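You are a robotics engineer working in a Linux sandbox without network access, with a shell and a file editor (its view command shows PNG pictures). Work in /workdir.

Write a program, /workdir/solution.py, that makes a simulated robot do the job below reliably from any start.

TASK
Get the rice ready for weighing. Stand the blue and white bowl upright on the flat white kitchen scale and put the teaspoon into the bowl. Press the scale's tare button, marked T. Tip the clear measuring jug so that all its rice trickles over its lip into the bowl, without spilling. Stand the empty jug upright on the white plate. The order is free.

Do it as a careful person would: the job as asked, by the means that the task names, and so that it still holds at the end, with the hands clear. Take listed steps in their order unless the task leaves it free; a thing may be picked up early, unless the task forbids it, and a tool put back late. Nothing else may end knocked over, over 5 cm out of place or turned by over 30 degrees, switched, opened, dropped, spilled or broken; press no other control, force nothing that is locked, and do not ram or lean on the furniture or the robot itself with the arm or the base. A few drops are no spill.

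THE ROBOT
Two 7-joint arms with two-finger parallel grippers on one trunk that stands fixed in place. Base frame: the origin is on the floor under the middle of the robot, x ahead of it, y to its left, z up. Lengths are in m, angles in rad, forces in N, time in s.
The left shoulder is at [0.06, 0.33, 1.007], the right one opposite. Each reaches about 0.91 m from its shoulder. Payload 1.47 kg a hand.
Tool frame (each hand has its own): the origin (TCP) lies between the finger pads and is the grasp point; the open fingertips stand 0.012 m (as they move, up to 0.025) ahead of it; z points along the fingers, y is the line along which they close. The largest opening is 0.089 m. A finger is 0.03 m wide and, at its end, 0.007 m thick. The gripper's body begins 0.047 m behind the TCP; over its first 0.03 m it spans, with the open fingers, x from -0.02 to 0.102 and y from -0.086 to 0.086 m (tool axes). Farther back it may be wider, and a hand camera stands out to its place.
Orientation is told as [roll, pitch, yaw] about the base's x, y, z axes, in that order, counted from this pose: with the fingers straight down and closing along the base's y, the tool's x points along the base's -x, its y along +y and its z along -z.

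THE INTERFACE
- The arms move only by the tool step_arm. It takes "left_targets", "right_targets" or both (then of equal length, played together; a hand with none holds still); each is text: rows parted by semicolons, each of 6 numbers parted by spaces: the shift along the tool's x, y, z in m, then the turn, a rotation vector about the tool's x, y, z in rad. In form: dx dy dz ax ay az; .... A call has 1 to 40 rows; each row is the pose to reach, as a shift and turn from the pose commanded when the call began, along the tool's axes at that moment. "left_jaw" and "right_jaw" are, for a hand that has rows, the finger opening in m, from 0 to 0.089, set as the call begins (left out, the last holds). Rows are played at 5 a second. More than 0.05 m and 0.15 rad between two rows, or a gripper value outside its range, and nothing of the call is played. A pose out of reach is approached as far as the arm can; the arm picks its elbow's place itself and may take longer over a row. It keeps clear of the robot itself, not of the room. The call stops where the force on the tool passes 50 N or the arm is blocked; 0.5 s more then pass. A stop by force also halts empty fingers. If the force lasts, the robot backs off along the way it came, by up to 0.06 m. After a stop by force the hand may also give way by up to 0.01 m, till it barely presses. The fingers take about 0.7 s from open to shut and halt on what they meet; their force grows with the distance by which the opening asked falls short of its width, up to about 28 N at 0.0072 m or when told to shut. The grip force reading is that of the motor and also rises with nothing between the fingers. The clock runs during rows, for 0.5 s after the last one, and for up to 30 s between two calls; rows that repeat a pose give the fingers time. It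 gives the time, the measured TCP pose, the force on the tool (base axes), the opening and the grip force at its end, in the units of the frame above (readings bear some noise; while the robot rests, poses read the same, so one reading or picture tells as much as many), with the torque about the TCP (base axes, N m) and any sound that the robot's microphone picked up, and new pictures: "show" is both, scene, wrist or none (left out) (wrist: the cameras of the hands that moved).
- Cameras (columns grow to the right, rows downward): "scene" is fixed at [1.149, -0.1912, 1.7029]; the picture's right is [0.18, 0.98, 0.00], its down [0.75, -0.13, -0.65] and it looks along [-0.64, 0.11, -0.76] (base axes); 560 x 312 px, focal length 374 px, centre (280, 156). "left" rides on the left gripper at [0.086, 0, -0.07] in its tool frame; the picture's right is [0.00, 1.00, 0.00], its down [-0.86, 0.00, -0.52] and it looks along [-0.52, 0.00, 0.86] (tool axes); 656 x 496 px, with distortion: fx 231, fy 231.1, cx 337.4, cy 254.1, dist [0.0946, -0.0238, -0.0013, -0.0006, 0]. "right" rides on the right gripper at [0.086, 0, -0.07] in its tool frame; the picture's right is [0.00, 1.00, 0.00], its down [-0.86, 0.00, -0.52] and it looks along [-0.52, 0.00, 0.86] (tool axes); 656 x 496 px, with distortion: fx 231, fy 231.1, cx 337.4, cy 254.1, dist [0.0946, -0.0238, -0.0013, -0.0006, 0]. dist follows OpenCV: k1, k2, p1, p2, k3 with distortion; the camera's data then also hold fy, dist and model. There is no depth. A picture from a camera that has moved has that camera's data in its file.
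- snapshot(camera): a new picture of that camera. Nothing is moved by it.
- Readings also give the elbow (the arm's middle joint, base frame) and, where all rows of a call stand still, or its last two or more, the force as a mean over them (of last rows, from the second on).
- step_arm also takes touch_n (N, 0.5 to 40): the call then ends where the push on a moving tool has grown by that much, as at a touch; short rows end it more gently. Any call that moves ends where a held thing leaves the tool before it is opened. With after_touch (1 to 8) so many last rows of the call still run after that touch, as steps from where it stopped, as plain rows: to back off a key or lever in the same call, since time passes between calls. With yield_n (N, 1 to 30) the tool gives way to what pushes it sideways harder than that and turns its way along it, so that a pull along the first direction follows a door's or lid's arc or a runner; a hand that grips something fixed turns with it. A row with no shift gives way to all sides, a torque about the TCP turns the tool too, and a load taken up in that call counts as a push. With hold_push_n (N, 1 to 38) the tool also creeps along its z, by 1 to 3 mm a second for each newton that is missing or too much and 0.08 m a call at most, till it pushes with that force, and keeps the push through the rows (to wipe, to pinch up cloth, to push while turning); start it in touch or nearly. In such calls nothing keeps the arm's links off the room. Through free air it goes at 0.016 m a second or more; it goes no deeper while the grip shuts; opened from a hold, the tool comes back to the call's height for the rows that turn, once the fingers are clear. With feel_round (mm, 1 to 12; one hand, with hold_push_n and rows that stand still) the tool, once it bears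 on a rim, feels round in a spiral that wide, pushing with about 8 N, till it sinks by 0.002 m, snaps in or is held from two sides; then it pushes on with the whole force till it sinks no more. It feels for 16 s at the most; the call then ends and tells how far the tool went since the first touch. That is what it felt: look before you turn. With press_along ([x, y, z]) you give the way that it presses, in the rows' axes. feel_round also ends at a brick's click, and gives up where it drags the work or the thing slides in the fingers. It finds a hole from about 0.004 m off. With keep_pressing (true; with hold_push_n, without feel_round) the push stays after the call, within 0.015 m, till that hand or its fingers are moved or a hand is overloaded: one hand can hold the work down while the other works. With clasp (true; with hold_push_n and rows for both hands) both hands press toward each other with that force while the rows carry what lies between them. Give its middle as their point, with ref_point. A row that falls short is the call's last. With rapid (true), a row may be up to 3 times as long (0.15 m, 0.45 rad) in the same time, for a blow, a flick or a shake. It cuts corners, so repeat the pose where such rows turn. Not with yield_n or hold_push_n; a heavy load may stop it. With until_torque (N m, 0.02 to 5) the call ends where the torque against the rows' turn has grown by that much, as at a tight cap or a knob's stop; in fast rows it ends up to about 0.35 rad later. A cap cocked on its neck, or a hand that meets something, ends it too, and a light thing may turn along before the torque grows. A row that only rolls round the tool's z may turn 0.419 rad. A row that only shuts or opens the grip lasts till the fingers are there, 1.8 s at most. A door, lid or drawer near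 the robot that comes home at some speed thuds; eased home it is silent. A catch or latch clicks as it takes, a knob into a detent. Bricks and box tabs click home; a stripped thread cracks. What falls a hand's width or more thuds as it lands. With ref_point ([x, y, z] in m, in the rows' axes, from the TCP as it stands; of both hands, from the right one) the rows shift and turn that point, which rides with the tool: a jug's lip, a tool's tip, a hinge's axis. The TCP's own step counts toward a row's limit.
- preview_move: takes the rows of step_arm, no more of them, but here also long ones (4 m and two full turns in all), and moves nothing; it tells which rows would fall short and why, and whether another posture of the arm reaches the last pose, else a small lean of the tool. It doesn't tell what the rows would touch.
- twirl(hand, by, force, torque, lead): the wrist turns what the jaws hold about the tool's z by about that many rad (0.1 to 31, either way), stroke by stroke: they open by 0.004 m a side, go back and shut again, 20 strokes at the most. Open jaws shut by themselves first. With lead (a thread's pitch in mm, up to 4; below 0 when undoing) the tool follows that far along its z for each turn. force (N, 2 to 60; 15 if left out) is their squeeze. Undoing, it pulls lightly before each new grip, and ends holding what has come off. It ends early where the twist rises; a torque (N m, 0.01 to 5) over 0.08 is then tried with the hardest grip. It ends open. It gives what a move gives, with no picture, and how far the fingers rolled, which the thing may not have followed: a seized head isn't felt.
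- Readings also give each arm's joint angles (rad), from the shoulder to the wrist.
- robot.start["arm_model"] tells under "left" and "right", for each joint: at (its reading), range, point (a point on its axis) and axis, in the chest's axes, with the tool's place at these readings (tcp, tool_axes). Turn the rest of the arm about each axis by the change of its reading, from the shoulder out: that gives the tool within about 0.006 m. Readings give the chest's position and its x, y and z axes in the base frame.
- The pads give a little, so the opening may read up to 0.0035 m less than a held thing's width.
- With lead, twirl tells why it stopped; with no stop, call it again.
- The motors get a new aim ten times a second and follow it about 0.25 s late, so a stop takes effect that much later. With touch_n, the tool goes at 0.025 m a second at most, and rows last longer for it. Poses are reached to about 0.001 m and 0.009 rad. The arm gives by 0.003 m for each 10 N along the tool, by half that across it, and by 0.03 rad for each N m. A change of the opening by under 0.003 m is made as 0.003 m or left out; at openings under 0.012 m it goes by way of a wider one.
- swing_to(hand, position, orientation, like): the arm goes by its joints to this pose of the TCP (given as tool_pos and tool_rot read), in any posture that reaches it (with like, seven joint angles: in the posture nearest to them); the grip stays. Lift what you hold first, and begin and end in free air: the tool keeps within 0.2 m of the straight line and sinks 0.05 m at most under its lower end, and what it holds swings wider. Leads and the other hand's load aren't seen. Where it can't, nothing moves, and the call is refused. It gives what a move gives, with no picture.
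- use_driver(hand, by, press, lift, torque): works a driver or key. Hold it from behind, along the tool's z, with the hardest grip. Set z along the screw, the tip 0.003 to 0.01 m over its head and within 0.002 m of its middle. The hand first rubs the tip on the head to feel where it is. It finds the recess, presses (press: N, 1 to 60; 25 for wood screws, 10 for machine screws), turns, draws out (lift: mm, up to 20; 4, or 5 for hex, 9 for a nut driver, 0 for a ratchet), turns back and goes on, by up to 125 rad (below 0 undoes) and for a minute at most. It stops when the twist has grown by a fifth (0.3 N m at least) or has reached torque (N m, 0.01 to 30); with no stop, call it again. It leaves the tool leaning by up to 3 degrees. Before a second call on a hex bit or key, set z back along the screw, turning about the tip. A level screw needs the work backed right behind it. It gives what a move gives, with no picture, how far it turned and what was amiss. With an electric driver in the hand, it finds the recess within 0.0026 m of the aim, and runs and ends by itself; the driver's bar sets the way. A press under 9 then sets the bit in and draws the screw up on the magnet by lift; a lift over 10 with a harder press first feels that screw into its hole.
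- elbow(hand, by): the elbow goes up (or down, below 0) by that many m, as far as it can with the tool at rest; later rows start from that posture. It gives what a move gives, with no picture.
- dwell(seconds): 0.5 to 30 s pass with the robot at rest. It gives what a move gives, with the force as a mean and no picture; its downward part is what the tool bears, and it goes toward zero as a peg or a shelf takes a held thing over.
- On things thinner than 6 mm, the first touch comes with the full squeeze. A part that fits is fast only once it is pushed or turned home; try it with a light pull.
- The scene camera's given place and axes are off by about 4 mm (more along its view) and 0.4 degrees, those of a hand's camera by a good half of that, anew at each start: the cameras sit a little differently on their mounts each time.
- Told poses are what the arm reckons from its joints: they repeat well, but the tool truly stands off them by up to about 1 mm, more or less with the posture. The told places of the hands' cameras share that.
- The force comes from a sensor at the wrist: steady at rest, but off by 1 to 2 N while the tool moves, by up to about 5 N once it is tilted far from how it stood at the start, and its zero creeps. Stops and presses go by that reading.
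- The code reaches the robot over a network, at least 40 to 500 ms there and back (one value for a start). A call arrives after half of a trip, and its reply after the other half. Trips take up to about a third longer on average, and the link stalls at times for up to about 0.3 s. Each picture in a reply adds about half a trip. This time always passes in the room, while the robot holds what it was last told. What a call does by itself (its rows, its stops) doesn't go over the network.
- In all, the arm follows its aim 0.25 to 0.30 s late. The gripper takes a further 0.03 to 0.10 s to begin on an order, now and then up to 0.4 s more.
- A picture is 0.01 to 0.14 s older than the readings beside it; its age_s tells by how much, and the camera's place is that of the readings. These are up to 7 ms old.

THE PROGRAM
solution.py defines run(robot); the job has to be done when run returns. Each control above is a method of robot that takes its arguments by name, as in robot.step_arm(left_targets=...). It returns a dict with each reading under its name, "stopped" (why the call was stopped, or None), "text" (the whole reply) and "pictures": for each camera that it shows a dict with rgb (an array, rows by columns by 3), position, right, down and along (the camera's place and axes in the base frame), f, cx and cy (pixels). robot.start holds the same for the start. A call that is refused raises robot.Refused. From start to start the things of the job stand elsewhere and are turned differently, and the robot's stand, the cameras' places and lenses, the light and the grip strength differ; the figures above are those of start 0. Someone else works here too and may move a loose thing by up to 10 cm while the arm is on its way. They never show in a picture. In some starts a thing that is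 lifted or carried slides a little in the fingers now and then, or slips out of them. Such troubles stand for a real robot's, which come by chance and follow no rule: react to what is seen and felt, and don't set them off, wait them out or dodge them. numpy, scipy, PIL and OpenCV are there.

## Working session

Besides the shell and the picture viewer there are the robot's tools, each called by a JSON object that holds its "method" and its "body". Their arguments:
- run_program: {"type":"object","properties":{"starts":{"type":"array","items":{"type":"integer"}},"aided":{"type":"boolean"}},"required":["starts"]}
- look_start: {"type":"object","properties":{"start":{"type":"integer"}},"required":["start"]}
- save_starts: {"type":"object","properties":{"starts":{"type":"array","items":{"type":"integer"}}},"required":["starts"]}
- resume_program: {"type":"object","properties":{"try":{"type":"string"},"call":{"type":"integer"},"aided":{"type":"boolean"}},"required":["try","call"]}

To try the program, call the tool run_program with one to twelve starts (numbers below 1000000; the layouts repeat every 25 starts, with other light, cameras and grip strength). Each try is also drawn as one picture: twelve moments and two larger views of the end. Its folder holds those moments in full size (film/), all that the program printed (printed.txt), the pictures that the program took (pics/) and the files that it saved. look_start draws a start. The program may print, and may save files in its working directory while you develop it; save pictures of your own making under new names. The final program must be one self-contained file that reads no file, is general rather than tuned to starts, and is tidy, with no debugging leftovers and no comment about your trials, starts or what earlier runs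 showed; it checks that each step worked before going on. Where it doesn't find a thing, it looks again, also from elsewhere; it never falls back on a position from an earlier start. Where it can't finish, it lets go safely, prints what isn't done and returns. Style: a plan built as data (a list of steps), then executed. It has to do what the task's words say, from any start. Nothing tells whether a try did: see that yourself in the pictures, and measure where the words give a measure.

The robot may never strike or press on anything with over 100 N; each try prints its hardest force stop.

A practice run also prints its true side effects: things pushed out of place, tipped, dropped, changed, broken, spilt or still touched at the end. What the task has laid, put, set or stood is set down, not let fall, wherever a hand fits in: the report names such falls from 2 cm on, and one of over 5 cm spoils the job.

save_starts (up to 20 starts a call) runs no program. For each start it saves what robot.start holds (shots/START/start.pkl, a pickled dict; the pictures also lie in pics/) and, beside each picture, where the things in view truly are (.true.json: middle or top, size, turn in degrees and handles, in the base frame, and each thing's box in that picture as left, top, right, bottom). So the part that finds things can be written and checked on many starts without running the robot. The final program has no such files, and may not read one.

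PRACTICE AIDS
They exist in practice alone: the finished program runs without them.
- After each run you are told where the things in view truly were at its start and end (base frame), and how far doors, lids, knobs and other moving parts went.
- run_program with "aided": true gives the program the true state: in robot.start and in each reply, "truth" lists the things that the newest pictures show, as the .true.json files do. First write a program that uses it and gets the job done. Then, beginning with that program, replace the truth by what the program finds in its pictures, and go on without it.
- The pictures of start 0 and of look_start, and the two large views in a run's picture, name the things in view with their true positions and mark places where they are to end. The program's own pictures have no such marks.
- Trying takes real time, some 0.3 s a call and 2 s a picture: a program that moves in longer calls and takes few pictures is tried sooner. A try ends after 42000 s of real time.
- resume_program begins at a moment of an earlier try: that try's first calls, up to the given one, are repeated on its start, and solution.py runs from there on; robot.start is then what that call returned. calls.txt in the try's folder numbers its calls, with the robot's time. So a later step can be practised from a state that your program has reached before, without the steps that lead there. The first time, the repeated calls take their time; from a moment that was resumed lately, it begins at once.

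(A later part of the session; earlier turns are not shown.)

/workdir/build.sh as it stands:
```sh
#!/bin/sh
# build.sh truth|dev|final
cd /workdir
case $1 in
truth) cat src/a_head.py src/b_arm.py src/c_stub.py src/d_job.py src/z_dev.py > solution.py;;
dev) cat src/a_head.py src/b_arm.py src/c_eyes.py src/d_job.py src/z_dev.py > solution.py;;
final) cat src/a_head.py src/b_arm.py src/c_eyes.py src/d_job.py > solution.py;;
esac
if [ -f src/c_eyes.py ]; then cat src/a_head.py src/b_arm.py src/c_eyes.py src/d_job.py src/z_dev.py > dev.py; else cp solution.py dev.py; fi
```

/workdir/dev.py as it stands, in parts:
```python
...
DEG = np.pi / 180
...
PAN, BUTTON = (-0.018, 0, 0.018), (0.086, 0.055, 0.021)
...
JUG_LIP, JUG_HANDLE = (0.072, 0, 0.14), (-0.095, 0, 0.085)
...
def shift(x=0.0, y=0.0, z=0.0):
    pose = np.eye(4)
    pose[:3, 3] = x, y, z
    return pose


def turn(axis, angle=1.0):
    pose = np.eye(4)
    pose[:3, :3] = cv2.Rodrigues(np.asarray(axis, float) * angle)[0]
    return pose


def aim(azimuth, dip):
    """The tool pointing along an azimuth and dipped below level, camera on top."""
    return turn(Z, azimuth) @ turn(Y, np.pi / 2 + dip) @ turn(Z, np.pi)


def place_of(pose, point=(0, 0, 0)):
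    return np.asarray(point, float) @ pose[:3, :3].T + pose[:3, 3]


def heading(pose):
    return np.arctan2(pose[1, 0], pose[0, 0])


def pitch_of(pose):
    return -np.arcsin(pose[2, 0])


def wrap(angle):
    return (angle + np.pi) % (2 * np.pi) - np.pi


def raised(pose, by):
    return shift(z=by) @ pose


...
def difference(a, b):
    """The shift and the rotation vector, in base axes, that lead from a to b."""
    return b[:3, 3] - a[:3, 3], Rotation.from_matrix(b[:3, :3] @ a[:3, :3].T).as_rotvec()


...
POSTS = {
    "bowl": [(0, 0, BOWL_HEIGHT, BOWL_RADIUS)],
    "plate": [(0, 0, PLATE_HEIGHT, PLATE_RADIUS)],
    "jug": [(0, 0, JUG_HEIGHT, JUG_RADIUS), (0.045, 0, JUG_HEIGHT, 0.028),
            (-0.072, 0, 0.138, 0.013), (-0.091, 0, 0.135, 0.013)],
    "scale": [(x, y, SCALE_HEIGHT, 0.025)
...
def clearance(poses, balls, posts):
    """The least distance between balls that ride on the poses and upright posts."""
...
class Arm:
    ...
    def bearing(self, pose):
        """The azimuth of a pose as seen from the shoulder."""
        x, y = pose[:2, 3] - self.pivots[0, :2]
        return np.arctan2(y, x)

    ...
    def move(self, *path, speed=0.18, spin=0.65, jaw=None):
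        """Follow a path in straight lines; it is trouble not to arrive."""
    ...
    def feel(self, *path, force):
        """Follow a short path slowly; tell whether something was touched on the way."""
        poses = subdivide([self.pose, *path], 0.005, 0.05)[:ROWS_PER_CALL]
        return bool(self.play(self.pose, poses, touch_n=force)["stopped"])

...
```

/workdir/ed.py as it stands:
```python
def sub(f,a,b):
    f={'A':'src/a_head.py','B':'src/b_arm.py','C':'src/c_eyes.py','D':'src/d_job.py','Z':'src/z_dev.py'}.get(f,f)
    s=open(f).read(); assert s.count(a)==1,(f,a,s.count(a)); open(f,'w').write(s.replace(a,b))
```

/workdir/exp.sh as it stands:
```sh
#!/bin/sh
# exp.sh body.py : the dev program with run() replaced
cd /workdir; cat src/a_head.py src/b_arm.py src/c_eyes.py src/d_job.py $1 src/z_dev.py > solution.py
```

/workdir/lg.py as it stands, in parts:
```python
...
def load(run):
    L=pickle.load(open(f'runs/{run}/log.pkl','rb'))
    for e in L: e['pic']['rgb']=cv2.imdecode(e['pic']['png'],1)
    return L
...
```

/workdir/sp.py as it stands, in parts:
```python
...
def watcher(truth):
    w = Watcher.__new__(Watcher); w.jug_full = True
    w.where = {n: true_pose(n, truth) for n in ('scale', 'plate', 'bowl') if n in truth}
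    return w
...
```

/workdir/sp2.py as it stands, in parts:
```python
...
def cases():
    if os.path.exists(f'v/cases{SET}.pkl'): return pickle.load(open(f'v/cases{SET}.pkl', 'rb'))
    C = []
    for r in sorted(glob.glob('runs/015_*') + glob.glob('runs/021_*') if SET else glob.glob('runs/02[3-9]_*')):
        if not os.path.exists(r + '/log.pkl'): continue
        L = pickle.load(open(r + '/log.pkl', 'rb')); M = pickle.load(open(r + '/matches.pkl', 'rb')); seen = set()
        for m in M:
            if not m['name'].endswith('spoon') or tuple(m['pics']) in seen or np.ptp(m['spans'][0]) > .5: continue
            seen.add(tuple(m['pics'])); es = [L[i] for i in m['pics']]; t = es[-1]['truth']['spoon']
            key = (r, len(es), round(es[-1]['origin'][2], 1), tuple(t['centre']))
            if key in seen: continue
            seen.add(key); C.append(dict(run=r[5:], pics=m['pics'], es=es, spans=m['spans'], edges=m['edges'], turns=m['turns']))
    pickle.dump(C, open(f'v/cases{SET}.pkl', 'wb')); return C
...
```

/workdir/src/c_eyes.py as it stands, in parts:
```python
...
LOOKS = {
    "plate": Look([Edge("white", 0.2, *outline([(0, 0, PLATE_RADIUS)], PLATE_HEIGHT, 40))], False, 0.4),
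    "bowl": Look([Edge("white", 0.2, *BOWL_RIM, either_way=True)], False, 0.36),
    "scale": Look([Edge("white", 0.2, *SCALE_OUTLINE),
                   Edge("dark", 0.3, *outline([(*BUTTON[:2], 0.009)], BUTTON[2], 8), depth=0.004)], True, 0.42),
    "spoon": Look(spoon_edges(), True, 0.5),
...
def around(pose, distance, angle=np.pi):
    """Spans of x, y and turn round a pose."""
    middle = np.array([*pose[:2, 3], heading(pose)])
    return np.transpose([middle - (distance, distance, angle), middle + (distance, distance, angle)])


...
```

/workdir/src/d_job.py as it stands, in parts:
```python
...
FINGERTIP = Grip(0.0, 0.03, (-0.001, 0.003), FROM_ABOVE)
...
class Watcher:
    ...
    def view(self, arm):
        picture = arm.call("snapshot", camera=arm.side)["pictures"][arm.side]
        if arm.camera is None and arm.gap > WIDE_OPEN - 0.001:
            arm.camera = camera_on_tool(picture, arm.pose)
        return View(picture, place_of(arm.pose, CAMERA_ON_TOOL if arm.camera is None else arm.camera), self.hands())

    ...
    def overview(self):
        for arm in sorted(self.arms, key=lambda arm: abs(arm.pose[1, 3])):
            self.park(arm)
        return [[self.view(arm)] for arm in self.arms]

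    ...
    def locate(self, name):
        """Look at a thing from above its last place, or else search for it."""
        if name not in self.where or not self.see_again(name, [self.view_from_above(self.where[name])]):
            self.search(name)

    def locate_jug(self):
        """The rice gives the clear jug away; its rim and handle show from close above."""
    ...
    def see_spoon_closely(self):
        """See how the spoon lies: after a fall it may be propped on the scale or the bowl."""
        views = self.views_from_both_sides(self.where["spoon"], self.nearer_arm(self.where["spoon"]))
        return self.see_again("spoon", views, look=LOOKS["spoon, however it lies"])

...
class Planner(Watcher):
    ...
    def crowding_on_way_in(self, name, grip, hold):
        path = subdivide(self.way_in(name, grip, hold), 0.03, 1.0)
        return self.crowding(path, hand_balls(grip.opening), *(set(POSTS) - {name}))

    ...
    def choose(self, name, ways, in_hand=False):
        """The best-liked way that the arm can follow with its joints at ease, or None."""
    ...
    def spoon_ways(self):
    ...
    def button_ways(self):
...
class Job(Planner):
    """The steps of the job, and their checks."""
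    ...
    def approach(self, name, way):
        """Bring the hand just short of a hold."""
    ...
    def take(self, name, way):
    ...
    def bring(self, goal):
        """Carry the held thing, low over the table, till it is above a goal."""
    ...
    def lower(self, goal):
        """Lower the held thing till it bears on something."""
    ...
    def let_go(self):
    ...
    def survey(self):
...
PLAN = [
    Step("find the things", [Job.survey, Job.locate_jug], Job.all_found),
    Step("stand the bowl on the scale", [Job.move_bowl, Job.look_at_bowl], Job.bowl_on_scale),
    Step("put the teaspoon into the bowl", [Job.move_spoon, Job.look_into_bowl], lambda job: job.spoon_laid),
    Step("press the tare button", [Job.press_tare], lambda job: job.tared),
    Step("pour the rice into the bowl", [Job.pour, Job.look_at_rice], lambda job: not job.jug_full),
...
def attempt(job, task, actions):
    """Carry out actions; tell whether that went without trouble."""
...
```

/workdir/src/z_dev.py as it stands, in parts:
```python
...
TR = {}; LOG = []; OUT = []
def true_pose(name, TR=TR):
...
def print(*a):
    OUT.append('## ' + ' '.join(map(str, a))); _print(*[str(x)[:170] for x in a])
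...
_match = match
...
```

{"method": "run_program", "body": {"starts": [16,19,20,21,14,15], "aided": true}}

```text
start 16: the program ran to its end; ended at 432 s after 281 calls; force stops 0; side effects: none; picture: runs/025_start16/film.png
truly, at the start (base frame, m): cereal bowl middle [0.628, 0.501, 0.794], turned -108.0 degrees; kitchen scale pan top [0.702, 0.12, 0.778], turned 90.0 degrees; teaspoon middle [0.523, 0.267, 0.767], turned -46.0 degrees; kitchen scale tare button middle [0.806, 0.175, 0.779], slid to -0.0 (shut 0.0, open 0.002); measuring jug middle [0.6, -0.045, 0.832], turned 179.0 degrees; side plate middle [0.649, -0.294, 0.77], turned -9.0 degrees
truly, at the end (base frame, m): cereal bowl middle [0.706, 0.121, 0.812], turned -143.0 degrees; kitchen scale pan top [0.702, 0.12, 0.778], turned 90.0 degrees; teaspoon middle [0.729, 0.107, 0.825], turned 135.0 degrees; kitchen scale tare button middle [0.806, 0.175, 0.779], slid to -0.0 (shut 0.0, open 0.002); measuring jug middle [0.6, -0.045, 0.832], turned 179.0 degrees; side plate middle [0.649, -0.294, 0.77], turned -9.0 degrees
truly, parts that move: kitchen scale tare button slides from 0 (shut) to 2 (open) mm: -0 at the start, -0 to -0 on the way, -0 at the end
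  found [1. 2. 0.] 1 pitch 0 tilt 0 at [-0.198  0.145  0.007] -46.0
TROUBLE stopped in row 1 (left hand): the held thing left the tool; the commanded pose is now the measured one
  found [1. 1. 0.] 1 pitch 0 tilt 5 at [-0.201  0.147  0.007] -46.0
TROUBLE the spoon is not in the fingers
  found [1. 2. 0.] 2 pitch 0 tilt 13 at [-0.191  0.099  0.007] -45.0
dropped flip
  found [ 9.  5. 28.] -3 pitch 29 tilt 18 at [-0.199  0.14   0.007] -8.0
TROUBLE the spoon is not in the fingers
  found [2. 3. 0.] 2 pitch 0 tilt 13 at [-0.2    0.122  0.007] -22.0
dropped flip
  found [ 4. -2. -1.] 1 pitch 0 tilt 176 at [-0.091  0.222  0.008] 137.0
dropped near
  found [-1.  1. 10.] 0 pitch 11 tilt 176 at [-0.153  0.045  0.008] -71.0
TROUBLE stopped in row 6 (left hand): the held thing left the tool; the commanded pose is now the measured one
  found [-1.  2. 10.] 0 pitch 11 tilt 176 at [-0.158  0.057  0.008] -71.0
TROUBLE stopped in row 6 (left hand): the held thing left the tool; the commanded pose is now the measured one
  found [-2.  2. 10.] 0 pitch 11 tilt 176 at [-0.166  0.058  0.008] -67.0
dropped near
  found [ 3.  0. -1.] 1 pitch 0 tilt 176 at [-0.174  0.062  0.008] 54.0
dropped flip
  found [ 5. -1.  0.] -1 pitch 0 tilt 18 at [-0.146  0.16   0.007] 92.0
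dropped near
  found [ 4. -1.  0.] 2 pitch 0 tilt 13 at [-0.18  -0.054  0.007] 84.0
laid True

start 19: the program ran to its end; ended at 361 s after 223 calls; force stops 0; side effects: none; picture: runs/025_start19/film.png
truly, at the start (base frame, m): cereal bowl middle [0.585, 0.478, 0.794], turned 81.0 degrees; kitchen scale pan top [0.702, 0.12, 0.778], turned 90.0 degrees; teaspoon middle [0.522, 0.09, 0.767], turned 71.0 degrees; kitchen scale tare button middle [0.806, 0.175, 0.779], slid to -0.0 (shut 0.0, open 0.002); measuring jug middle [0.708, -0.072, 0.832], turned -164.0 degrees; side plate middle [0.685, -0.315, 0.77], turned -66.0 degrees
truly, at the end (base frame, m): cereal bowl middle [0.704, 0.117, 0.812], turned 45.0 degrees; kitchen scale pan top [0.702, 0.12, 0.778], turned 90.0 degrees; teaspoon middle [0.722, 0.097, 0.82], turned 135.0 degrees; kitchen scale tare button middle [0.806, 0.175, 0.779], slid to -0.0 (shut 0.0, open 0.002); measuring jug middle [0.708, -0.072, 0.832], turned -164.0 degrees; side plate middle [0.685, -0.315, 0.77], turned -66.0 degrees
truly, parts that move: kitchen scale tare button slides from 0 (shut) to 2 (open) mm: -0 at the start, -0 to -0 on the way, -0 at the end
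bowl: the bowl is not in the fingers
  found [ 3. -0.  0.] 0 pitch 0 tilt 0 at [-0.198 -0.028  0.007] 71.0
dropped flip
  found [ 1.  1. -1.] 0 pitch 0 tilt 176 at [-0.091  0.217  0.008] -176.0
dropped flip
  found [3. 0. 0.] 1 pitch 0 tilt 13 at [-0.157  0.202  0.007] -36.0
dropped near
  found [0. 1. 0.] 0 pitch 0 tilt 0 at [-0.167  0.047  0.007] -139.0
dropped near
  found [ 5. -0.  2.] 1 pitch 11 tilt 17 at [-0.151  0.038  0.016] 137.0
dropped flip
  found [3. 2. 2.] 3 pitch 0 tilt 150 at [-0.105  0.158  0.005] -160.0
TROUBLE the spoon is not in the fingers
  found [ 0.  1. -1.] -1 pitch 0 tilt 176 at [-0.104  0.155  0.008] -157.0
dropped near
  found [ 3. -2. -4.] -1 pitch 0 tilt 167 at [-0.154  0.042  0.011] 30.0
laid True

start 20: the program ran to its end; ended at 334 s after 212 calls; force stops 0; side effects: none; picture: runs/025_start20/film.png
truly, at the start (base frame, m): cereal bowl middle [0.552, 0.535, 0.794], turned 109.0 degrees; kitchen scale pan top [0.652, 0.12, 0.778], turned 90.0 degrees; teaspoon middle [0.512, 0.283, 0.767], turned 154.0 degrees; kitchen scale tare button middle [0.756, 0.175, 0.779], slid to -0.0 (shut 0.0, open 0.002); measuring jug middle [0.489, -0.111, 0.832], turned -7.0 degrees; side plate middle [0.65, -0.3, 0.77], turned 180.0 degrees
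truly, at the end (base frame, m): cereal bowl middle [0.653, 0.121, 0.812], turned 62.0 degrees; kitchen scale pan top [0.652, 0.12, 0.778], turned 90.0 degrees; teaspoon middle [0.672, 0.101, 0.82], turned 135.0 degrees; kitchen scale tare button middle [0.756, 0.175, 0.779], slid to -0.0 (shut 0.0, open 0.002); measuring jug middle [0.489, -0.111, 0.832], turned -7.0 degrees; side plate middle [0.65, -0.3, 0.77], turned 180.0 degrees
truly, parts that move: kitchen scale tare button slides from 0 (shut) to 2 (open) mm: -0 at the start, -0 to -0 on the way, -0 at the end
bowl: the bowl does not show where it was seen
  found [-0. -1.  0.] 0 pitch 0 tilt 0 at [-0.159  0.164  0.007] 154.0
dropped flip
  found [ 0. -1. -1.] 0 pitch 0 tilt 176 at [-0.109  0.168  0.008] 131.0
dropped flip
  found [-1.  1.  0.] -1 pitch 0 tilt 5 at [-0.118  0.252  0.007] -123.0
dropped near
  found [ 1. -2.  0.] -1 pitch 0 tilt 3 at [-0.142 -0.02   0.007] 110.0
TROUBLE the spoon does not show where it was seen
  found [ 0. -2.  0.] -1 pitch 0 tilt 3 at [-0.142 -0.02   0.007] 110.0
dropped near
  found [ 4. -3.  0.] -2 pitch 0 tilt 18 at [-0.186  0.054  0.007] 59.0
dropped flip
  found [ 2. -1. -1.] -1 pitch 0 tilt 176 at [-0.143  0.186  0.008] 125.0
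dropped near
  found [-1. -2. -1.] 1 pitch 0 tilt 176 at [-0.164  0.001  0.008] 109.0
laid True

start 21: the program ran to its end; ended at 384 s after 241 calls; force stops 0; side effects: none; picture: runs/025_start21/film.png
truly, at the start (base frame, m): cereal bowl middle [0.556, 0.329, 0.794], turned 122.0 degrees; kitchen scale pan top [0.652, 0.12, 0.778], turned 90.0 degrees; teaspoon middle [0.473, -0.033, 0.767], turned -93.0 degrees; kitchen scale tare button middle [0.756, 0.175, 0.779], slid to -0.0 (shut 0.0, open 0.002); measuring jug middle [0.635, -0.1, 0.832], turned 180.0 degrees; side plate middle [0.571, -0.313, 0.77], turned 123.0 degrees
truly, at the end (base frame, m): cereal bowl middle [0.669, 0.115, 0.812], turned 102.0 degrees; kitchen scale pan top [0.652, 0.12, 0.778], turned 90.0 degrees; teaspoon middle [0.674, 0.087, 0.825], turned 118.0 degrees; kitchen scale tare button middle [0.756, 0.175, 0.779], slid to -0.0 (shut 0.0, open 0.002); measuring jug middle [0.635, -0.1, 0.832], turned 180.0 degrees; side plate middle [0.571, -0.313, 0.77], turned 123.0 degrees
truly, parts that move: kitchen scale tare button slides from 0 (shut) to 2 (open) mm: -0 at the start, -0 to -0 on the way, -0 at the end
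  found [1. 0. 0.] 0 pitch 0 tilt 0 at [-0.198 -0.154  0.007] -93.0
dropped flip
  found [4. 0. 0.] 1 pitch 0 tilt 5 at [-0.172  0.154  0.007] -21.0
TROUBLE the spoon is not in the fingers
  found [4. 2. 0.] 1 pitch 0 tilt 0 at [-0.08   0.154  0.007] -19.0
TROUBLE stopped in row 14 (left hand): the held thing left the tool; the commanded pose is now the measured one
  found [ 5. -0.  0.] 0 pitch 0 tilt 5 at [-0.126  0.148  0.007] 46.0
dropped flip
  found [ 1. -2. -1.] 0 pitch 0 tilt 176 at [-0.119  0.161  0.008] 140.0
TROUBLE the spoon does not show where it was seen
  found [ 1. -2. -1.] 1 pitch 0 tilt 176 at [-0.119  0.161  0.008] 140.0
dropped near
  found [ 2.  0. -1.] 1 pitch 0 tilt 176 at [-0.213  0.018  0.008] 6.0
dropped near
  found [-1.  2. -1.] 0 pitch 0 tilt 176 at [-0.157  0.058  0.008] -127.0
dropped flip
  found [ 1. -1.  0.] 2 pitch 0 tilt 13 at [-0.124  0.196  0.007] -177.0
dropped near
  found [-0. -2.  2.] 2 pitch 11 tilt 10 at [-0.134  0.041  0.016] 145.0
laid True

start 14: the program ran to its end; ended at 392 s after 220 calls; force stops 0; side effects: teaspoon was dropped, not set down; teaspoon was let fall 7 cm into its place; picture: runs/025_start14/film.png
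truly, at the start (base frame, m): cereal bowl middle [0.5, 0.434, 0.794], turned -44.0 degrees; kitchen scale pan top [0.652, 0.02, 0.778], turned 90.0 degrees; teaspoon middle [0.447, -0.216, 0.767], turned -78.0 degrees; kitchen scale tare button middle [0.756, 0.075, 0.779], slid to -0.0 (shut 0.0, open 0.002); measuring jug middle [0.694, -0.184, 0.832], turned 12.0 degrees; side plate middle [0.672, -0.405, 0.77], turned 4.0 degrees
truly, at the end (base frame, m): cereal bowl middle [0.653, 0.014, 0.812], turned -82.0 degrees; kitchen scale pan top [0.652, 0.02, 0.778], turned 90.0 degrees; teaspoon middle [0.533, 0.049, 0.768], turned -116.0 degrees; kitchen scale tare button middle [0.756, 0.075, 0.779], slid to -0.0 (shut 0.0, open 0.002); measuring jug middle [0.694, -0.184, 0.832], turned 12.0 degrees; side plate middle [0.672, -0.405, 0.77], turned 4.0 degrees
truly, parts that move: kitchen scale tare button slides from 0 (shut) to 2 (open) mm: -0 at the start, -0 to -0 on the way, -0 at the end
bowl: the bowl is not in the fingers
  found [-1.  2. 11.] 1 pitch -11 tilt 0 at [-0.221 -0.233  0.007] -78.0
TROUBLE the spoon does not show where it was seen
  found [-1.  3. 11.] 0 pitch -11 tilt 0 at [-0.221 -0.233  0.007] -78.0
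dropped flip
  found [ 2.  1. -1.] 0 pitch 0 tilt 176 at [-0.115  0.161  0.008] 149.0
TROUBLE the spoon does not show where it was seen
  found [ 2.  0. -1.] 0 pitch 0 tilt 176 at [-0.115  0.161  0.008] 149.0
dropped flip
  found [2. 0. 0.] -1 pitch 0 tilt 18 at [-0.093  0.208  0.007] 171.0
dropped near
  found [2. 0. 0.] -2 pitch 0 tilt 18 at [-0.164  0.014  0.007] 97.0
dropped near
  found [2. 0. 0.] -1 pitch 0 tilt 18 at [-0.151 -0.022  0.007] 112.0
dropped flip
  found [ 2.  1. -1.] 1 pitch 0 tilt 176 at [-0.126  0.185  0.008] 114.0
dropped near
  found [-0. -1. -1.] -1 pitch 0 tilt 176 at [-0.135  0.032  0.008] -116.0
TROUBLE no hand can get at the spoon
  found [ 1. -0. -1.] 0 pitch 0 tilt 176 at [-0.135  0.032  0.008] -116.0
TROUBLE no hand can get at the spoon
  found [ 1. -1. -1.] -1 pitch 0 tilt 176 at [-0.135  0.032  0.008] -116.0
TROUBLE no hand can get at the spoon

start 15: the program ran to its end; ended at 342 s after 194 calls; force stops 0; side effects: none; picture: runs/025_start15/film.png
truly, at the start (base frame, m): cereal bowl middle [0.608, 0.419, 0.794], turned 14.0 degrees; kitchen scale pan top [0.652, 0.07, 0.778], turned 90.0 degrees; teaspoon middle [0.471, -0.077, 0.767], turned 36.0 degrees; kitchen scale tare button middle [0.756, 0.125, 0.779], slid to -0.0 (shut 0.0, open 0.002); measuring jug middle [0.653, -0.13, 0.832], turned 150.0 degrees; side plate middle [0.536, -0.377, 0.77], turned -171.0 degrees
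truly, at the end (base frame, m): cereal bowl middle [0.654, 0.07, 0.812], turned -20.0 degrees; kitchen scale pan top [0.652, 0.07, 0.778], turned 90.0 degrees; teaspoon middle [0.667, 0.048, 0.824], turned 120.0 degrees; kitchen scale tare button middle [0.756, 0.125, 0.779], slid to -0.0 (shut 0.0, open 0.002); measuring jug middle [0.653, -0.13, 0.832], turned 150.0 degrees; side plate middle [0.536, -0.377, 0.77], turned -171.0 degrees
truly, parts that move: kitchen scale tare button slides from 0 (shut) to 2 (open) mm: -0 at the start, -0 to -0 on the way, -0 at the end
  found [ 2. -0.  0.] 1 pitch 0 tilt 0 at [-0.2   -0.146  0.007] 36.0
dropped flip
  found [2. 1. 0.] -2 pitch 0 tilt 18 at [-0.198  0.178  0.007] -34.0
dropped flip
  found [ 1. -0. 10.] -1 pitch 11 tilt 176 at [-0.137  0.192  0.008] 145.0
dropped near
  found [-1.  2. -1.] -1 pitch 0 tilt 176 at [-0.157  0.084  0.008] -124.0
dropped near
  found [-0. -0. -4.] 1 pitch 0 tilt 174 at [-0.148 -0.008  0.011] 148.0
dropped flip
  found [ 5. -1.  0.] -2 pitch 0 tilt 18 at [-0.162  0.131  0.007] 57.0
dropped near
  found [-0.  2.  0.] 1 pitch 0 tilt 13 at [-0.142  0.07   0.007] -132.0
laid True
```

```bash
cd /workdir && python3 - <<'E'
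import pickle,glob,numpy as np
for r in sorted(glob.glob('runs/025_*')):
    L=pickle.load(open(r+'/log.pkl','rb')); M=pickle.load(open(r+'/matches.pkl','rb')); i=0; low=[]
    while i<len(M):
        m=M[i]
        if m['name'].startswith('spoon,'):
            s=[round(float(x['score']),2) for x in M[i:i+5]]; t=L[m['pics'][-1]]['truth']['spoon']
            if np.argmax(s)!=0 or t['centre'][2]>.769 or s[0]<.5: print(r[9:],m['pics'],s,t['tilt'],t['centre'][2])
            i+=5
        else:
            if m['name']=='spoon' and m['tag'].endswith('make_sure') and m['score']<.45: low.append((m['pics'][0],round(float(m['score']),2),m['edges']))
            i+=1
    print('  low',r[9:],low)
E
grep -h -B2 "TROUBLE the spoon does not show" runs/025_*/trace.txt | cut -c1-200
```

```text
start14 [26, 27] [0.49, 0.47, 0.5, 0.38, 0.34] 0 0.767
start14 [34, 35] [0.55, 0.52, 0.56, 0.43, 0.36] 0 0.767
  low start14 []
start15 [49, 50] [0.59, 0.58, 0.45, 0.3, 0.34] 174 0.771
  low start15 [(70, 0.43, [0, 1, 2, 3])]
start16 [40, 41] [0.5, 0.47, 0.43, 0.57, 0.5] 18 0.767
start16 [72, 73] [0.66, 0.67, 0.52, 0.64, 0.56] 176 0.768
start16 [80, 81] [0.68, 0.69, 0.51, 0.66, 0.47] 176 0.768
  low start16 []
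start19 [54, 55] [0.52, 0.54, 0.54, 0.44, 0.28] 17 0.776
start19 [77, 78] [0.43, 0.4, 0.4, 0.25, 0.34] 167 0.771
  low start19 [(52, 0.42, [0, 1, 2, 3])]
  low start20 [(46, 0.33, [0, 1, 2, 3]), (53, 0.3, [1, 2, 3]), (60, 0.32, [1, 2, 3])]
start21 [86, 87] [0.63, 0.64, 0.6, 0.43, 0.37] 10 0.776
  low start21 []
   pic 33 left take/approach/make_sure 
   match spoon 0.56 [0.55, 0.67, 0.54] cpu 0.0 at [ 0.442 -0.196  0.771] -78 p-11 ERR [-4.5 20.5 11.4] 0.0 WRONG
## TROUBLE the spoon does not show where it was seen
--
   pic 48 left take/approach/make_sure 
   match spoon 0.56 [0.51, 0.68, 0.67] cpu 0.0 at [0.562 0.172 0.76 ] 149 p-0 ERR [ 8.5 -5.8 -1. ] 0.0 WRONG
## TROUBLE the spoon does not show where it was seen
--
   pic 53 left take/approach/make_sure 
   match spoon 0.30 NO [0.24, 0.59, 0.25] cpu 0.0 at [0.521 0.128 0.76 ] 109 p-0 ERR [-8.4 30.4  0. ] -0.0
## TROUBLE the spoon does not show where it was seen
--
   pic 54 left take/approach/make_sure 
   match spoon 0.54 [0.49, 0.57, 0.66, 0.68] cpu 0.1 at [0.562 0.278 0.76 ] 140 p-0 ERR [10.  -5.3 -1. ] -0.4 WRONG
## TROUBLE the spoon does not show where it was seen
```

```bash
cd /workdir && rm -f v/cases.pkl && ./build.sh dev && cat > sp4.py <<'E'
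from sp2 import *
import sp2
def one(c):
    es = c['es']; tr = es[-1]['truth']; w = watcher(tr); T = true_pose('spoon', tr); vs = [view(e) for e in es]; out = []
    for p in (0, 11, -11, 29, 43):
        sc, P = dev._match(vs, LOOKS['spoon'], around(T, .12), partial(w.floor, 'spoon'), p * DEG); o = (turn(Z, -heading(T))[:3, :3] @ difference(T, P)[0] * 1000)
        out.append(f"{sc:.2f}{'' if abs(o[1]) < 6 and abs(wrap(heading(P) - heading(T))) < .14 else '!'}({o[0]:.0f})")
    return round(tr['spoon']['centre'][2], 3), tr['spoon']['tilt'], round(pitch_of(T) / DEG), c['run'][2:] + str(c['pics'][0]), ' '.join(out)
if __name__ == '__main__':
    for r in sorted(Pool(2).map(one, [c for c in cases() if len(c['es']) == 2 and (c['es'][-1]['truth']['spoon']['centre'][2] > .769 or c['run'] < '025')], 1)): print(*r)
E
sed -i "s/if not m\['name'\].endswith('spoon')/if not m['name'].startswith('spoon')/" sp2.py; export OMP_NUM_THREADS=1 OPENBLAS_NUM_THREADS=1; time timeout 550 python3 sp4.py
```

```text
0.767 0 0 3_start1219 0.59(1) 0.57(0) 0.57(-0) 0.33!(-4) 0.28!(0)
0.767 0 0 3_start1620 0.73(1) 0.62(-0) 0.64(-1) 0.37(8) 0.41!(13)
0.767 0 0 3_start2119 0.61(0) 0.57(0) 0.57(2) 0.30(1) 0.35(-2)
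0.767 0 0 3_start301819 0.60(-2) 0.54(-1) 0.49(-2) 0.36(4) 0.40(9)
0.767 0 0 4_start1629 0.75(6) 0.68(6) 0.67(5) 0.33(2) 0.33(5)
0.767 5 0 4_start1615 0.76(3) 0.61(3) 0.65(1) 0.37(8) 0.39(17)
0.767 5 0 4_start1622 0.75(2) 0.65(2) 0.69(0) 0.35(-2) 0.39!(11)
0.77 175 6 3_start1655 0.66(6) 0.67(3) 0.57(3) 0.61(1) 0.56(10)
0.771 167 -12 5_start1977 0.43(1) 0.40(-1) 0.40(2) 0.25(-1) 0.34!(2)
0.771 174 6 5_start1549 0.59(-1) 0.58(-0) 0.45(1) 0.30!(-23) 0.34!(10)
0.776 10 10 3_start301827 0.56(2) 0.58(3) 0.53(3) 0.34(2) 0.38(13)
0.776 10 10 5_start2186 0.63(0) 0.64(-1) 0.60(6) 0.44(8) 0.37(14)
0.776 11 11 3_start1227 0.61(-0) 0.67(0) 0.60(3) 0.42(-1) 0.37(16)
0.776 11 11 3_start1268 0.69(4) 0.72(2) 0.68(5) 0.67(5) 0.60(13)
0.776 11 11 3_start1627 0.66(1) 0.69(2) 0.64(2) 0.38(0) 0.37!(19)
0.776 11 11 3_start301856 0.73(3) 0.72(3) 0.71(3) 0.68(6) 0.60(14)
0.776 13 13 3_start2178 0.71(2) 0.72(3) 0.68(3) 0.65(8) 0.51(6)
0.776 17 9 5_start1954 0.52(1) 0.54(4) 0.54(4) 0.45(3) 0.28(15)
0.778 10 -10 3_start1641 0.43(5) 0.43(12) 0.59(3) 0.37!(-4) 0.32(24)
0.778 11 -11 3_start1247 0.45(9) 0.43(11) 0.57(6) 0.39(12) 0.33(25)
0.778 11 -11 3_start2156 0.48(7) 0.45(6) 0.61(5) 0.40!(-3) 0.31(-4)
0.778 11 -11 3_start301842 0.43(12) 0.42(10) 0.48(3) 0.35!(-3) 0.33(23)
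0.795 30 30 3_start2127 0.30(-1) 0.49(0) 0.31(1) 0.64(-1) 0.43(2)
0.796 31 31 4_start168 0.64(3) 0.66(2) 0.61(4) 0.67(4) 0.70(13)
0.806 41 41 3_start2164 0.31(12) 0.44(-1) 0.39(2) 0.61(-0) 0.58(2)
0.806 41 41 3_start2186 0.32(-2) 0.30(-16) 0.29!(-11) 0.45(-1) 0.52(1)
0.806 42 42 3_start301849 0.44(-4) 0.52(-6) 0.44(-1) 0.59(-3) 0.60(-0)
0.807 43 43 3_start301835 0.34!(-8) 0.35!(-49) 0.31!(-5) 0.43(2) 0.50(-0)
0.807 43 43 3_start301863 0.33(-1) 0.32!(-27) 0.29!(-6) 0.40(8) 0.47(-1)
0.808 44 44 3_start1648 0.31(-10) 0.31(-11) 0.29(-11) 0.55(-2) 0.57(2)
0.809 45 45 3_start1234 0.23(9) 0.23!(-24) 0.25!(11) 0.25(8) 0.37(8)
0.809 45 45 3_start1634 0.34!(-12) 0.33(-10) 0.29!(-3) 0.34(9) 0.48(1)
0.809 46 46 3_start1255 0.33(12) 0.36(-8) 0.35(14) 0.45(-8) 0.49(-1)
0.81 47 47 3_start1276 0.24!(-22) 0.27!(-21) 0.26!(-22) 0.27(-5) 0.38(-4)
0.812 50 50 3_start2143 0.26!(-72) 0.26!(-70) 0.24!(10) 0.33(-8) 0.42(-2)
real	0m37.331s
user	1m9.450s
sys	0m1.124s
```

```bash
cd /workdir && python3 - <<'E'
from ed import sub
sub('D','''        """The score and pose of a thing in the best of some sights, each a list of views."""
''','''        """The score and pose of a thing in the best of some sights (lists of views); in doubt, it lies level."""
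''')
sub('D','''key=lambda pair: pair[0])''','''key=lambda pair: pair[0] * (0.85 if pitch_of(pair[1]) else 1.0))''')
sub('A','TABLE = 0.76\n','TABLE, TABLE_EDGE = 0.76, 0.35    # its height, and the x at which it begins\n')
sub('A','''JUG_LIP, JUG_HANDLE = (0.072, 0, 0.14), (-0.095, 0, 0.085)
''','''JUG_LIP, JUG_HANDLE = (0.072, 0, 0.14), (-0.095, 0, 0.085)
SPOON_HEAD = (0.042, 0, 0.01)
''')
sub('D','''    def button_ways(self):
        scale = self.where["scale"]
''','''    def fingertip_ways(self, name, point):
        """Ways to put the shut fingers on a point of a thing."""
        thing = self.where[name]
        spot = shift(*point) @ turn(Y, -pitch_of(thing))
''')
sub('D','''            azimuth = arm.bearing(scale @ shift(*BUTTON)) + swerve - heading(scale)
            hold = shift(*BUTTON) @ aim(azimuth, dip)''','''            azimuth = arm.bearing(thing @ spot) + swerve - heading(thing)
            hold = spot @ aim(azimuth, dip)''')
sub('D','''self.crowding_on_way_in("scale", FINGERTIP, hold)''','''self.crowding_on_way_in(name, FINGERTIP, hold)''')
sub('D','''self.button_ways()''','''self.fingertip_ways("scale", BUTTON)''')
sub('D','''    def pour_ways(self):''','''    def pull_into_the_open(self):
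        """The level shift that takes the spoon's head farthest from the other things, and keeps it on the table."""
        head, posts = self.where["spoon"] @ shift(*SPOON_HEAD), self.posts(*(set(POSTS) - {"spoon"}))
        pulls = [shift(*place_of(turn(Z, angle), 0.06 * X)) for angle in np.arange(0, 360, 15) * DEG]
        pulls = [pull for pull in pulls if pull[0, 3] >= min(0.0, TABLE_EDGE + 0.05 - head[0, 3])]
        return max(pulls, key=lambda pull: clearance([pull @ head], np.zeros((1, 4)), posts))

    def pour_ways(self):''')
sub('D','''    def move_spoon(self):''','''    def free_spoon(self):
        """Draw the spoon away from what hems it in, with a fingertip on its head."""
        way = self.choose("spoon", self.fingertip_ways("spoon", SPOON_HEAD))
        self.approach("spoon", way)
        arm, there, pull = way.arm, self.where["spoon"] @ way.hold, self.pull_into_the_open()
        arm.move(raised(there, 0.012), speed=0.08)
        arm.feel(raised(there, -0.012), force=3.0)
        arm.move(pull @ raised(arm.pose, -0.001), speed=0.04)
        arm.move(raised(arm.pose, 0.03), speed=0.08)
        self.where["spoon"] = pull @ self.where["spoon"]

    def move_spoon(self):''')
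sub('D','''        way = self.choose("spoon", self.spoon_ways())
''','''        way = self.choose("spoon", self.spoon_ways())
        if way is None:
            self.free_spoon()
            way = self.choose("spoon", self.spoon_ways()) if self.see_spoon_closely() else None
''')
sub('D','ATTEMPTS = 8','ATTEMPTS = 10')
E
./build.sh dev; cat > hem.py <<'E'

def run(robot):
    global spoon_in
    job = Job(robot); rng = np.random.default_rng(int(abs(robot.start['left_tool_pos'][0]) * 1e5)); real = spoon_in
    j = lambda a: rng.uniform(-a, a)
    job.survey(); job.locate_jug(); job.locate('scale'); S = job.where['scale']
    for k in range(6):
        try:
            job.see_spoon_closely(); s = rng.choice([-1, 1]); side = rng.random() < .35
            goal = (S @ shift(-.018 + j(.02), .085 + .022, .0) @ turn(Z, (s + 1) * np.pi / 2 + j(.08)) if side else S @ shift(-.11 - .022, j(.025), .0) @ turn(Z, s * np.pi / 2 + j(.08)))
            spoon_in = lambda *a: goal
            w = job.choose('spoon', (w for i, w in enumerate(job.spoon_ways()) if i % 96 < 2)); spoon_in = real
            job.take('spoon', w); job.bring(goal); job.lower(goal); job.at_work = ('spoon', w._replace(grip=w.grip._replace(opening=.016))); job.let_go(); break
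        except Trouble as t:
            print('TROUBLE', t); attempt(job, 'free', [Job.recover])
    for step in PLAN[1:3]:
        for k in range(5):
            if not attempt(job, step.task, step.actions): attempt(job, 'free', [Job.recover])
            if step.done(job): break
        print(step.task, step.done(job), (TR['spoon']['centre'] - S[:3, 3]).round(3), TR['spoon']['yaw'], 'freed' * any('free_spoon' in l for l in OUT))
    job.overview()
E
./exp.sh hem.py
```

```text
(no output)
```

{"method": "run_program", "body": {"starts": [14,18,16,23,3,7,9,11], "aided": true}}

```text
start 14: the program ran to its end; ended at 296 s after 164 calls; force stops 0; side effects: none; picture: runs/026_start14/film.png
truly, at the start (base frame, m): cereal bowl middle [0.5, 0.434, 0.794], turned -44.0 degrees; kitchen scale pan top [0.652, 0.02, 0.778], turned 90.0 degrees; teaspoon middle [0.447, -0.216, 0.767], turned -78.0 degrees; kitchen scale tare button middle [0.756, 0.075, 0.779], slid to -0.0 (shut 0.0, open 0.002); measuring jug middle [0.694, -0.184, 0.832], turned 12.0 degrees; side plate middle [0.672, -0.405, 0.77], turned 4.0 degrees
truly, at the end (base frame, m): cereal bowl middle [0.653, 0.017, 0.812], turned -85.0 degrees; kitchen scale pan top [0.652, 0.018, 0.778], turned 90.0 degrees; teaspoon middle [0.669, -0.003, 0.824], turned 135.0 degrees; kitchen scale tare button middle [0.755, 0.074, 0.779], slid to -0.0 (shut 0.0, open 0.002); measuring jug middle [0.694, -0.184, 0.832], turned 12.0 degrees; side plate middle [0.672, -0.405, 0.77], turned 4.0 degrees
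truly, parts that move: kitchen scale tare button slides from 0 (shut) to 2 (open) mm: -0 at the start, -0 to -0 on the way, -0 at the end
stand the bowl on the scale True [-0.004  0.107  0.007] -2.0 
put the teaspoon into the bowl: the spoon does not show where it was seen
put the teaspoon into the bowl: no hand can get at the spoon
put the teaspoon into the bowl: no hand can get at the spoon
put the teaspoon into the bowl True [ 0.001 -0.021  0.064] 135.0 freed

start 18: the program ran to its end; ended at 223 s after 151 calls; force stops 0; side effects: none; picture: runs/026_start18/film.png
truly, at the start (base frame, m): cereal bowl middle [0.426, 0.366, 0.794], turned -173.0 degrees; kitchen scale pan top [0.602, 0.12, 0.778], turned 90.0 degrees; teaspoon middle [0.423, 0.132, 0.767], turned 177.0 degrees; kitchen scale tare button middle [0.706, 0.175, 0.779], slid to -0.0 (shut 0.0, open 0.002); measuring jug middle [0.52, -0.071, 0.832], turned 12.0 degrees; side plate middle [0.54, -0.304, 0.77], turned 16.0 degrees; kitchen scale middle [0.62, 0.12, 0.769], turned 90.0 degrees
truly, at the end (base frame, m): cereal bowl middle [0.603, 0.117, 0.812], turned 159.0 degrees; kitchen scale pan top [0.603, 0.12, 0.778], turned 90.0 degrees; teaspoon middle [0.617, 0.093, 0.825], turned 119.0 degrees; kitchen scale tare button middle [0.707, 0.175, 0.779], slid to -0.0 (shut 0.0, open 0.002); measuring jug middle [0.52, -0.071, 0.832], turned 12.0 degrees; side plate middle [0.54, -0.304, 0.77], turned 16.0 degrees
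truly, parts that move: kitchen scale tare button slides from 0 (shut) to 2 (open) mm: -0 at the start, -0 to -0 on the way, -0 at the end
TROUBLE the spoon is not in the fingers
stand the bowl on the scale True [-0.132  0.009  0.007] 89.0 
put the teaspoon into the bowl: no hand can get at the spoon
put the teaspoon into the bowl True [-0.004 -0.026  0.065] 119.0 freed

start 16: the program ran to its end; ended at 219 s after 148 calls; force stops 0; side effects: none; picture: runs/026_start16/film.png
truly, at the start (base frame, m): cereal bowl middle [0.628, 0.501, 0.794], turned -108.0 degrees; kitchen scale pan top [0.702, 0.12, 0.778], turned 90.0 degrees; teaspoon middle [0.523, 0.267, 0.767], turned -46.0 degrees; kitchen scale tare button middle [0.806, 0.175, 0.779], slid to -0.0 (shut 0.0, open 0.002); measuring jug middle [0.6, -0.045, 0.832], turned 179.0 degrees; side plate middle [0.649, -0.294, 0.77], turned -9.0 degrees
truly, at the end (base frame, m): cereal bowl middle [0.706, 0.121, 0.812], turned -146.0 degrees; kitchen scale pan top [0.702, 0.12, 0.778], turned 90.0 degrees; teaspoon middle [0.718, 0.098, 0.824], turned 120.0 degrees; kitchen scale tare button middle [0.806, 0.175, 0.779], slid to -0.0 (shut 0.0, open 0.002); measuring jug middle [0.6, -0.045, 0.832], turned 179.0 degrees; side plate middle [0.649, -0.294, 0.77], turned -9.0 degrees
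truly, parts that move: kitchen scale tare button slides from 0 (shut) to 2 (open) mm: -0 at the start, -0 to -0 on the way, -0 at the end
TROUBLE the spoon is not in the fingers
stand the bowl on the scale True [-0.132  0.015  0.007] -93.0 
put the teaspoon into the bowl: stopped in row 10 (left hand): the held thing left the tool; the commanded pose is now the measured one
put the teaspoon into the bowl True [-0.002 -0.024  0.064] 120.0 freed

start 23: the program ran to its end; ended at 316 s after 166 calls; force stops 0; side effects: none; picture: runs/026_start23/film.png
truly, at the start (base frame, m): cereal bowl middle [0.537, 0.333, 0.794], turned 172.0 degrees; kitchen scale pan top [0.602, 0.07, 0.778], turned 90.0 degrees; teaspoon middle [0.439, 0.016, 0.767], turned -94.0 degrees; kitchen scale tare button middle [0.706, 0.125, 0.779], slid to -0.0 (shut 0.0, open 0.002); measuring jug middle [0.495, -0.135, 0.832], turned -176.0 degrees; side plate middle [0.608, -0.374, 0.77], turned 14.0 degrees
truly, at the end (base frame, m): cereal bowl middle [0.604, 0.069, 0.812], turned 146.0 degrees; kitchen scale pan top [0.602, 0.07, 0.778], turned 90.0 degrees; teaspoon middle [0.617, 0.047, 0.825], turned 117.0 degrees; kitchen scale tare button middle [0.706, 0.125, 0.779], slid to -0.0 (shut 0.0, open 0.002); measuring jug middle [0.495, -0.135, 0.832], turned -176.0 degrees; side plate middle [0.608, -0.374, 0.77], turned 14.0 degrees
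truly, parts that move: kitchen scale tare button slides from 0 (shut) to 2 (open) mm: -0 at the start, -0 to -0 on the way, -0 at the end
stand the bowl on the scale True [-0.133  0.007  0.007] -88.0 
put the teaspoon into the bowl: no hand can get at the spoon
put the teaspoon into the bowl: the fingers met something on their way to the spoon
put the teaspoon into the bowl True [-0.004 -0.023  0.065] 117.0 freed

start 3: the program ran to its end; ended at 258 s after 162 calls; force stops 0; side effects: none; picture: runs/026_start3/film.png
truly, at the start (base frame, m): cereal bowl middle [0.598, 0.45, 0.794], turned 167.0 degrees; kitchen scale pan top [0.652, 0.07, 0.778], turned 90.0 degrees; teaspoon middle [0.492, -0.004, 0.767], turned -81.0 degrees; kitchen scale tare button middle [0.756, 0.125, 0.779], slid to -0.0 (shut 0.0, open 0.002); measuring jug middle [0.698, -0.131, 0.832], turned 7.0 degrees; side plate middle [0.504, -0.335, 0.77], turned -98.0 degrees
truly, at the end (base frame, m): cereal bowl middle [0.655, 0.068, 0.812], turned 130.0 degrees; kitchen scale pan top [0.652, 0.068, 0.778], turned 90.0 degrees; teaspoon middle [0.671, 0.048, 0.824], turned 135.0 degrees; kitchen scale tare button middle [0.756, 0.123, 0.779], slid to -0.0 (shut 0.0, open 0.002); measuring jug middle [0.698, -0.131, 0.832], turned 7.0 degrees; side plate middle [0.504, -0.335, 0.77], turned -98.0 degrees
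truly, parts that move: kitchen scale tare button slides from 0 (shut) to 2 (open) mm: -0 at the start, -0 to -0 on the way, -0 at the end
stand the bowl on the scale True [-0.005  0.108  0.007] -4.0 
put the teaspoon into the bowl: the spoon does not show where it was seen
put the teaspoon into the bowl: no hand can get at the spoon
put the teaspoon into the bowl: no hand can get at the spoon
put the teaspoon into the bowl True [ 0.001 -0.021  0.064] 135.0 freed

start 7: the program ran to its end; ended at 196 s after 132 calls; force stops 0; side effects: none; picture: runs/026_start7/film.png
truly, at the start (base frame, m): cereal bowl middle [0.495, 0.333, 0.794], turned 46.0 degrees; kitchen scale pan top [0.602, 0.12, 0.778], turned 90.0 degrees; teaspoon middle [0.419, -0.073, 0.767], turned -178.0 degrees; kitchen scale tare button middle [0.706, 0.175, 0.779], slid to -0.0 (shut 0.0, open 0.002); measuring jug middle [0.604, -0.062, 0.832], turned -171.0 degrees; side plate middle [0.562, -0.304, 0.77], turned -5.0 degrees; kitchen scale middle [0.62, 0.12, 0.769], turned 90.0 degrees
truly, at the end (base frame, m): cereal bowl middle [0.606, 0.121, 0.812], turned 24.0 degrees; kitchen scale pan top [0.602, 0.12, 0.778], turned 90.0 degrees; teaspoon middle [0.625, 0.104, 0.824], turned 134.0 degrees; kitchen scale tare button middle [0.706, 0.175, 0.779], slid to -0.0 (shut 0.0, open 0.002); measuring jug middle [0.604, -0.062, 0.832], turned -171.0 degrees; side plate middle [0.562, -0.304, 0.77], turned -5.0 degrees
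truly, parts that move: kitchen scale tare button slides from 0 (shut) to 2 (open) mm: -0 at the start, -0 to -0 on the way, -0 at the end
stand the bowl on the scale True [-0.132  0.023  0.007] 88.0 
put the teaspoon into the bowl: stopped in row 6 (left hand): the held thing left the tool; the commanded pose is now the measured one
put the teaspoon into the bowl True [ 0.006 -0.016  0.064] 134.0 freed

start 9: the program ran to its end; ended at 248 s after 170 calls; force stops 0; side effects: none; picture: runs/026_start9/film.png
truly, at the start (base frame, m): cereal bowl middle [0.654, 0.281, 0.794], turned 68.0 degrees; kitchen scale pan top [0.702, 0.02, 0.778], turned 90.0 degrees; teaspoon middle [0.547, -0.026, 0.767], turned 105.0 degrees; kitchen scale tare button middle [0.806, 0.075, 0.779], slid to -0.0 (shut 0.0, open 0.002); measuring jug middle [0.716, -0.17, 0.832], turned 23.0 degrees; side plate middle [0.676, -0.425, 0.77], turned -117.0 degrees
truly, at the end (base frame, m): cereal bowl middle [0.707, 0.018, 0.812], turned 46.0 degrees; kitchen scale pan top [0.703, 0.02, 0.778], turned 90.0 degrees; teaspoon middle [0.725, -0.003, 0.826], turned 145.0 degrees; kitchen scale tare button middle [0.807, 0.075, 0.779], slid to -0.0 (shut 0.0, open 0.002); measuring jug middle [0.716, -0.17, 0.832], turned 23.0 degrees; side plate middle [0.676, -0.425, 0.77], turned -117.0 degrees
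truly, parts that move: kitchen scale tare button slides from 0 (shut) to 2 (open) mm: -0 at the start, -0 to -0 on the way, -0 at the end
stand the bowl on the scale True [-0.131 -0.01   0.007] 94.0 
put the teaspoon into the bowl: no hand can get at the spoon
put the teaspoon into the bowl: the spoon does not show where it was seen
put the teaspoon into the bowl: no hand can get at the spoon
put the teaspoon into the bowl True [ 0.004 -0.022  0.066] 145.0 freed

start 11: the program ran to its end; ended at 166 s after 112 calls; force stops 0; side effects: none; picture: runs/026_start11/film.png
truly, at the start (base frame, m): cereal bowl middle [0.495, 0.418, 0.794], turned -35.0 degrees; kitchen scale pan top [0.602, 0.07, 0.778], turned 90.0 degrees; teaspoon middle [0.431, 0.211, 0.767], turned -36.0 degrees; kitchen scale tare button middle [0.706, 0.125, 0.779], slid to -0.0 (shut 0.0, open 0.002); measuring jug middle [0.496, -0.147, 0.832], turned 10.0 degrees; side plate middle [0.625, -0.406, 0.77], turned 178.0 degrees; kitchen scale middle [0.62, 0.07, 0.769], turned 90.0 degrees
truly, at the end (base frame, m): cereal bowl middle [0.604, 0.07, 0.812], turned -73.0 degrees; kitchen scale pan top [0.602, 0.07, 0.778], turned 90.0 degrees; teaspoon middle [0.614, 0.045, 0.825], turned 122.0 degrees; kitchen scale tare button middle [0.706, 0.125, 0.779], slid to -0.0 (shut 0.0, open 0.002); measuring jug middle [0.496, -0.147, 0.832], turned 10.0 degrees; side plate middle [0.625, -0.406, 0.77], turned 178.0 degrees
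truly, parts that move: kitchen scale tare button slides from 0 (shut) to 2 (open) mm: -0 at the start, -0 to -0 on the way, -0 at the end
stand the bowl on the scale True [-0.132  0.017  0.007] 87.0 
put the teaspoon into the bowl True [-0.004 -0.024  0.065] 122.0 freed
```

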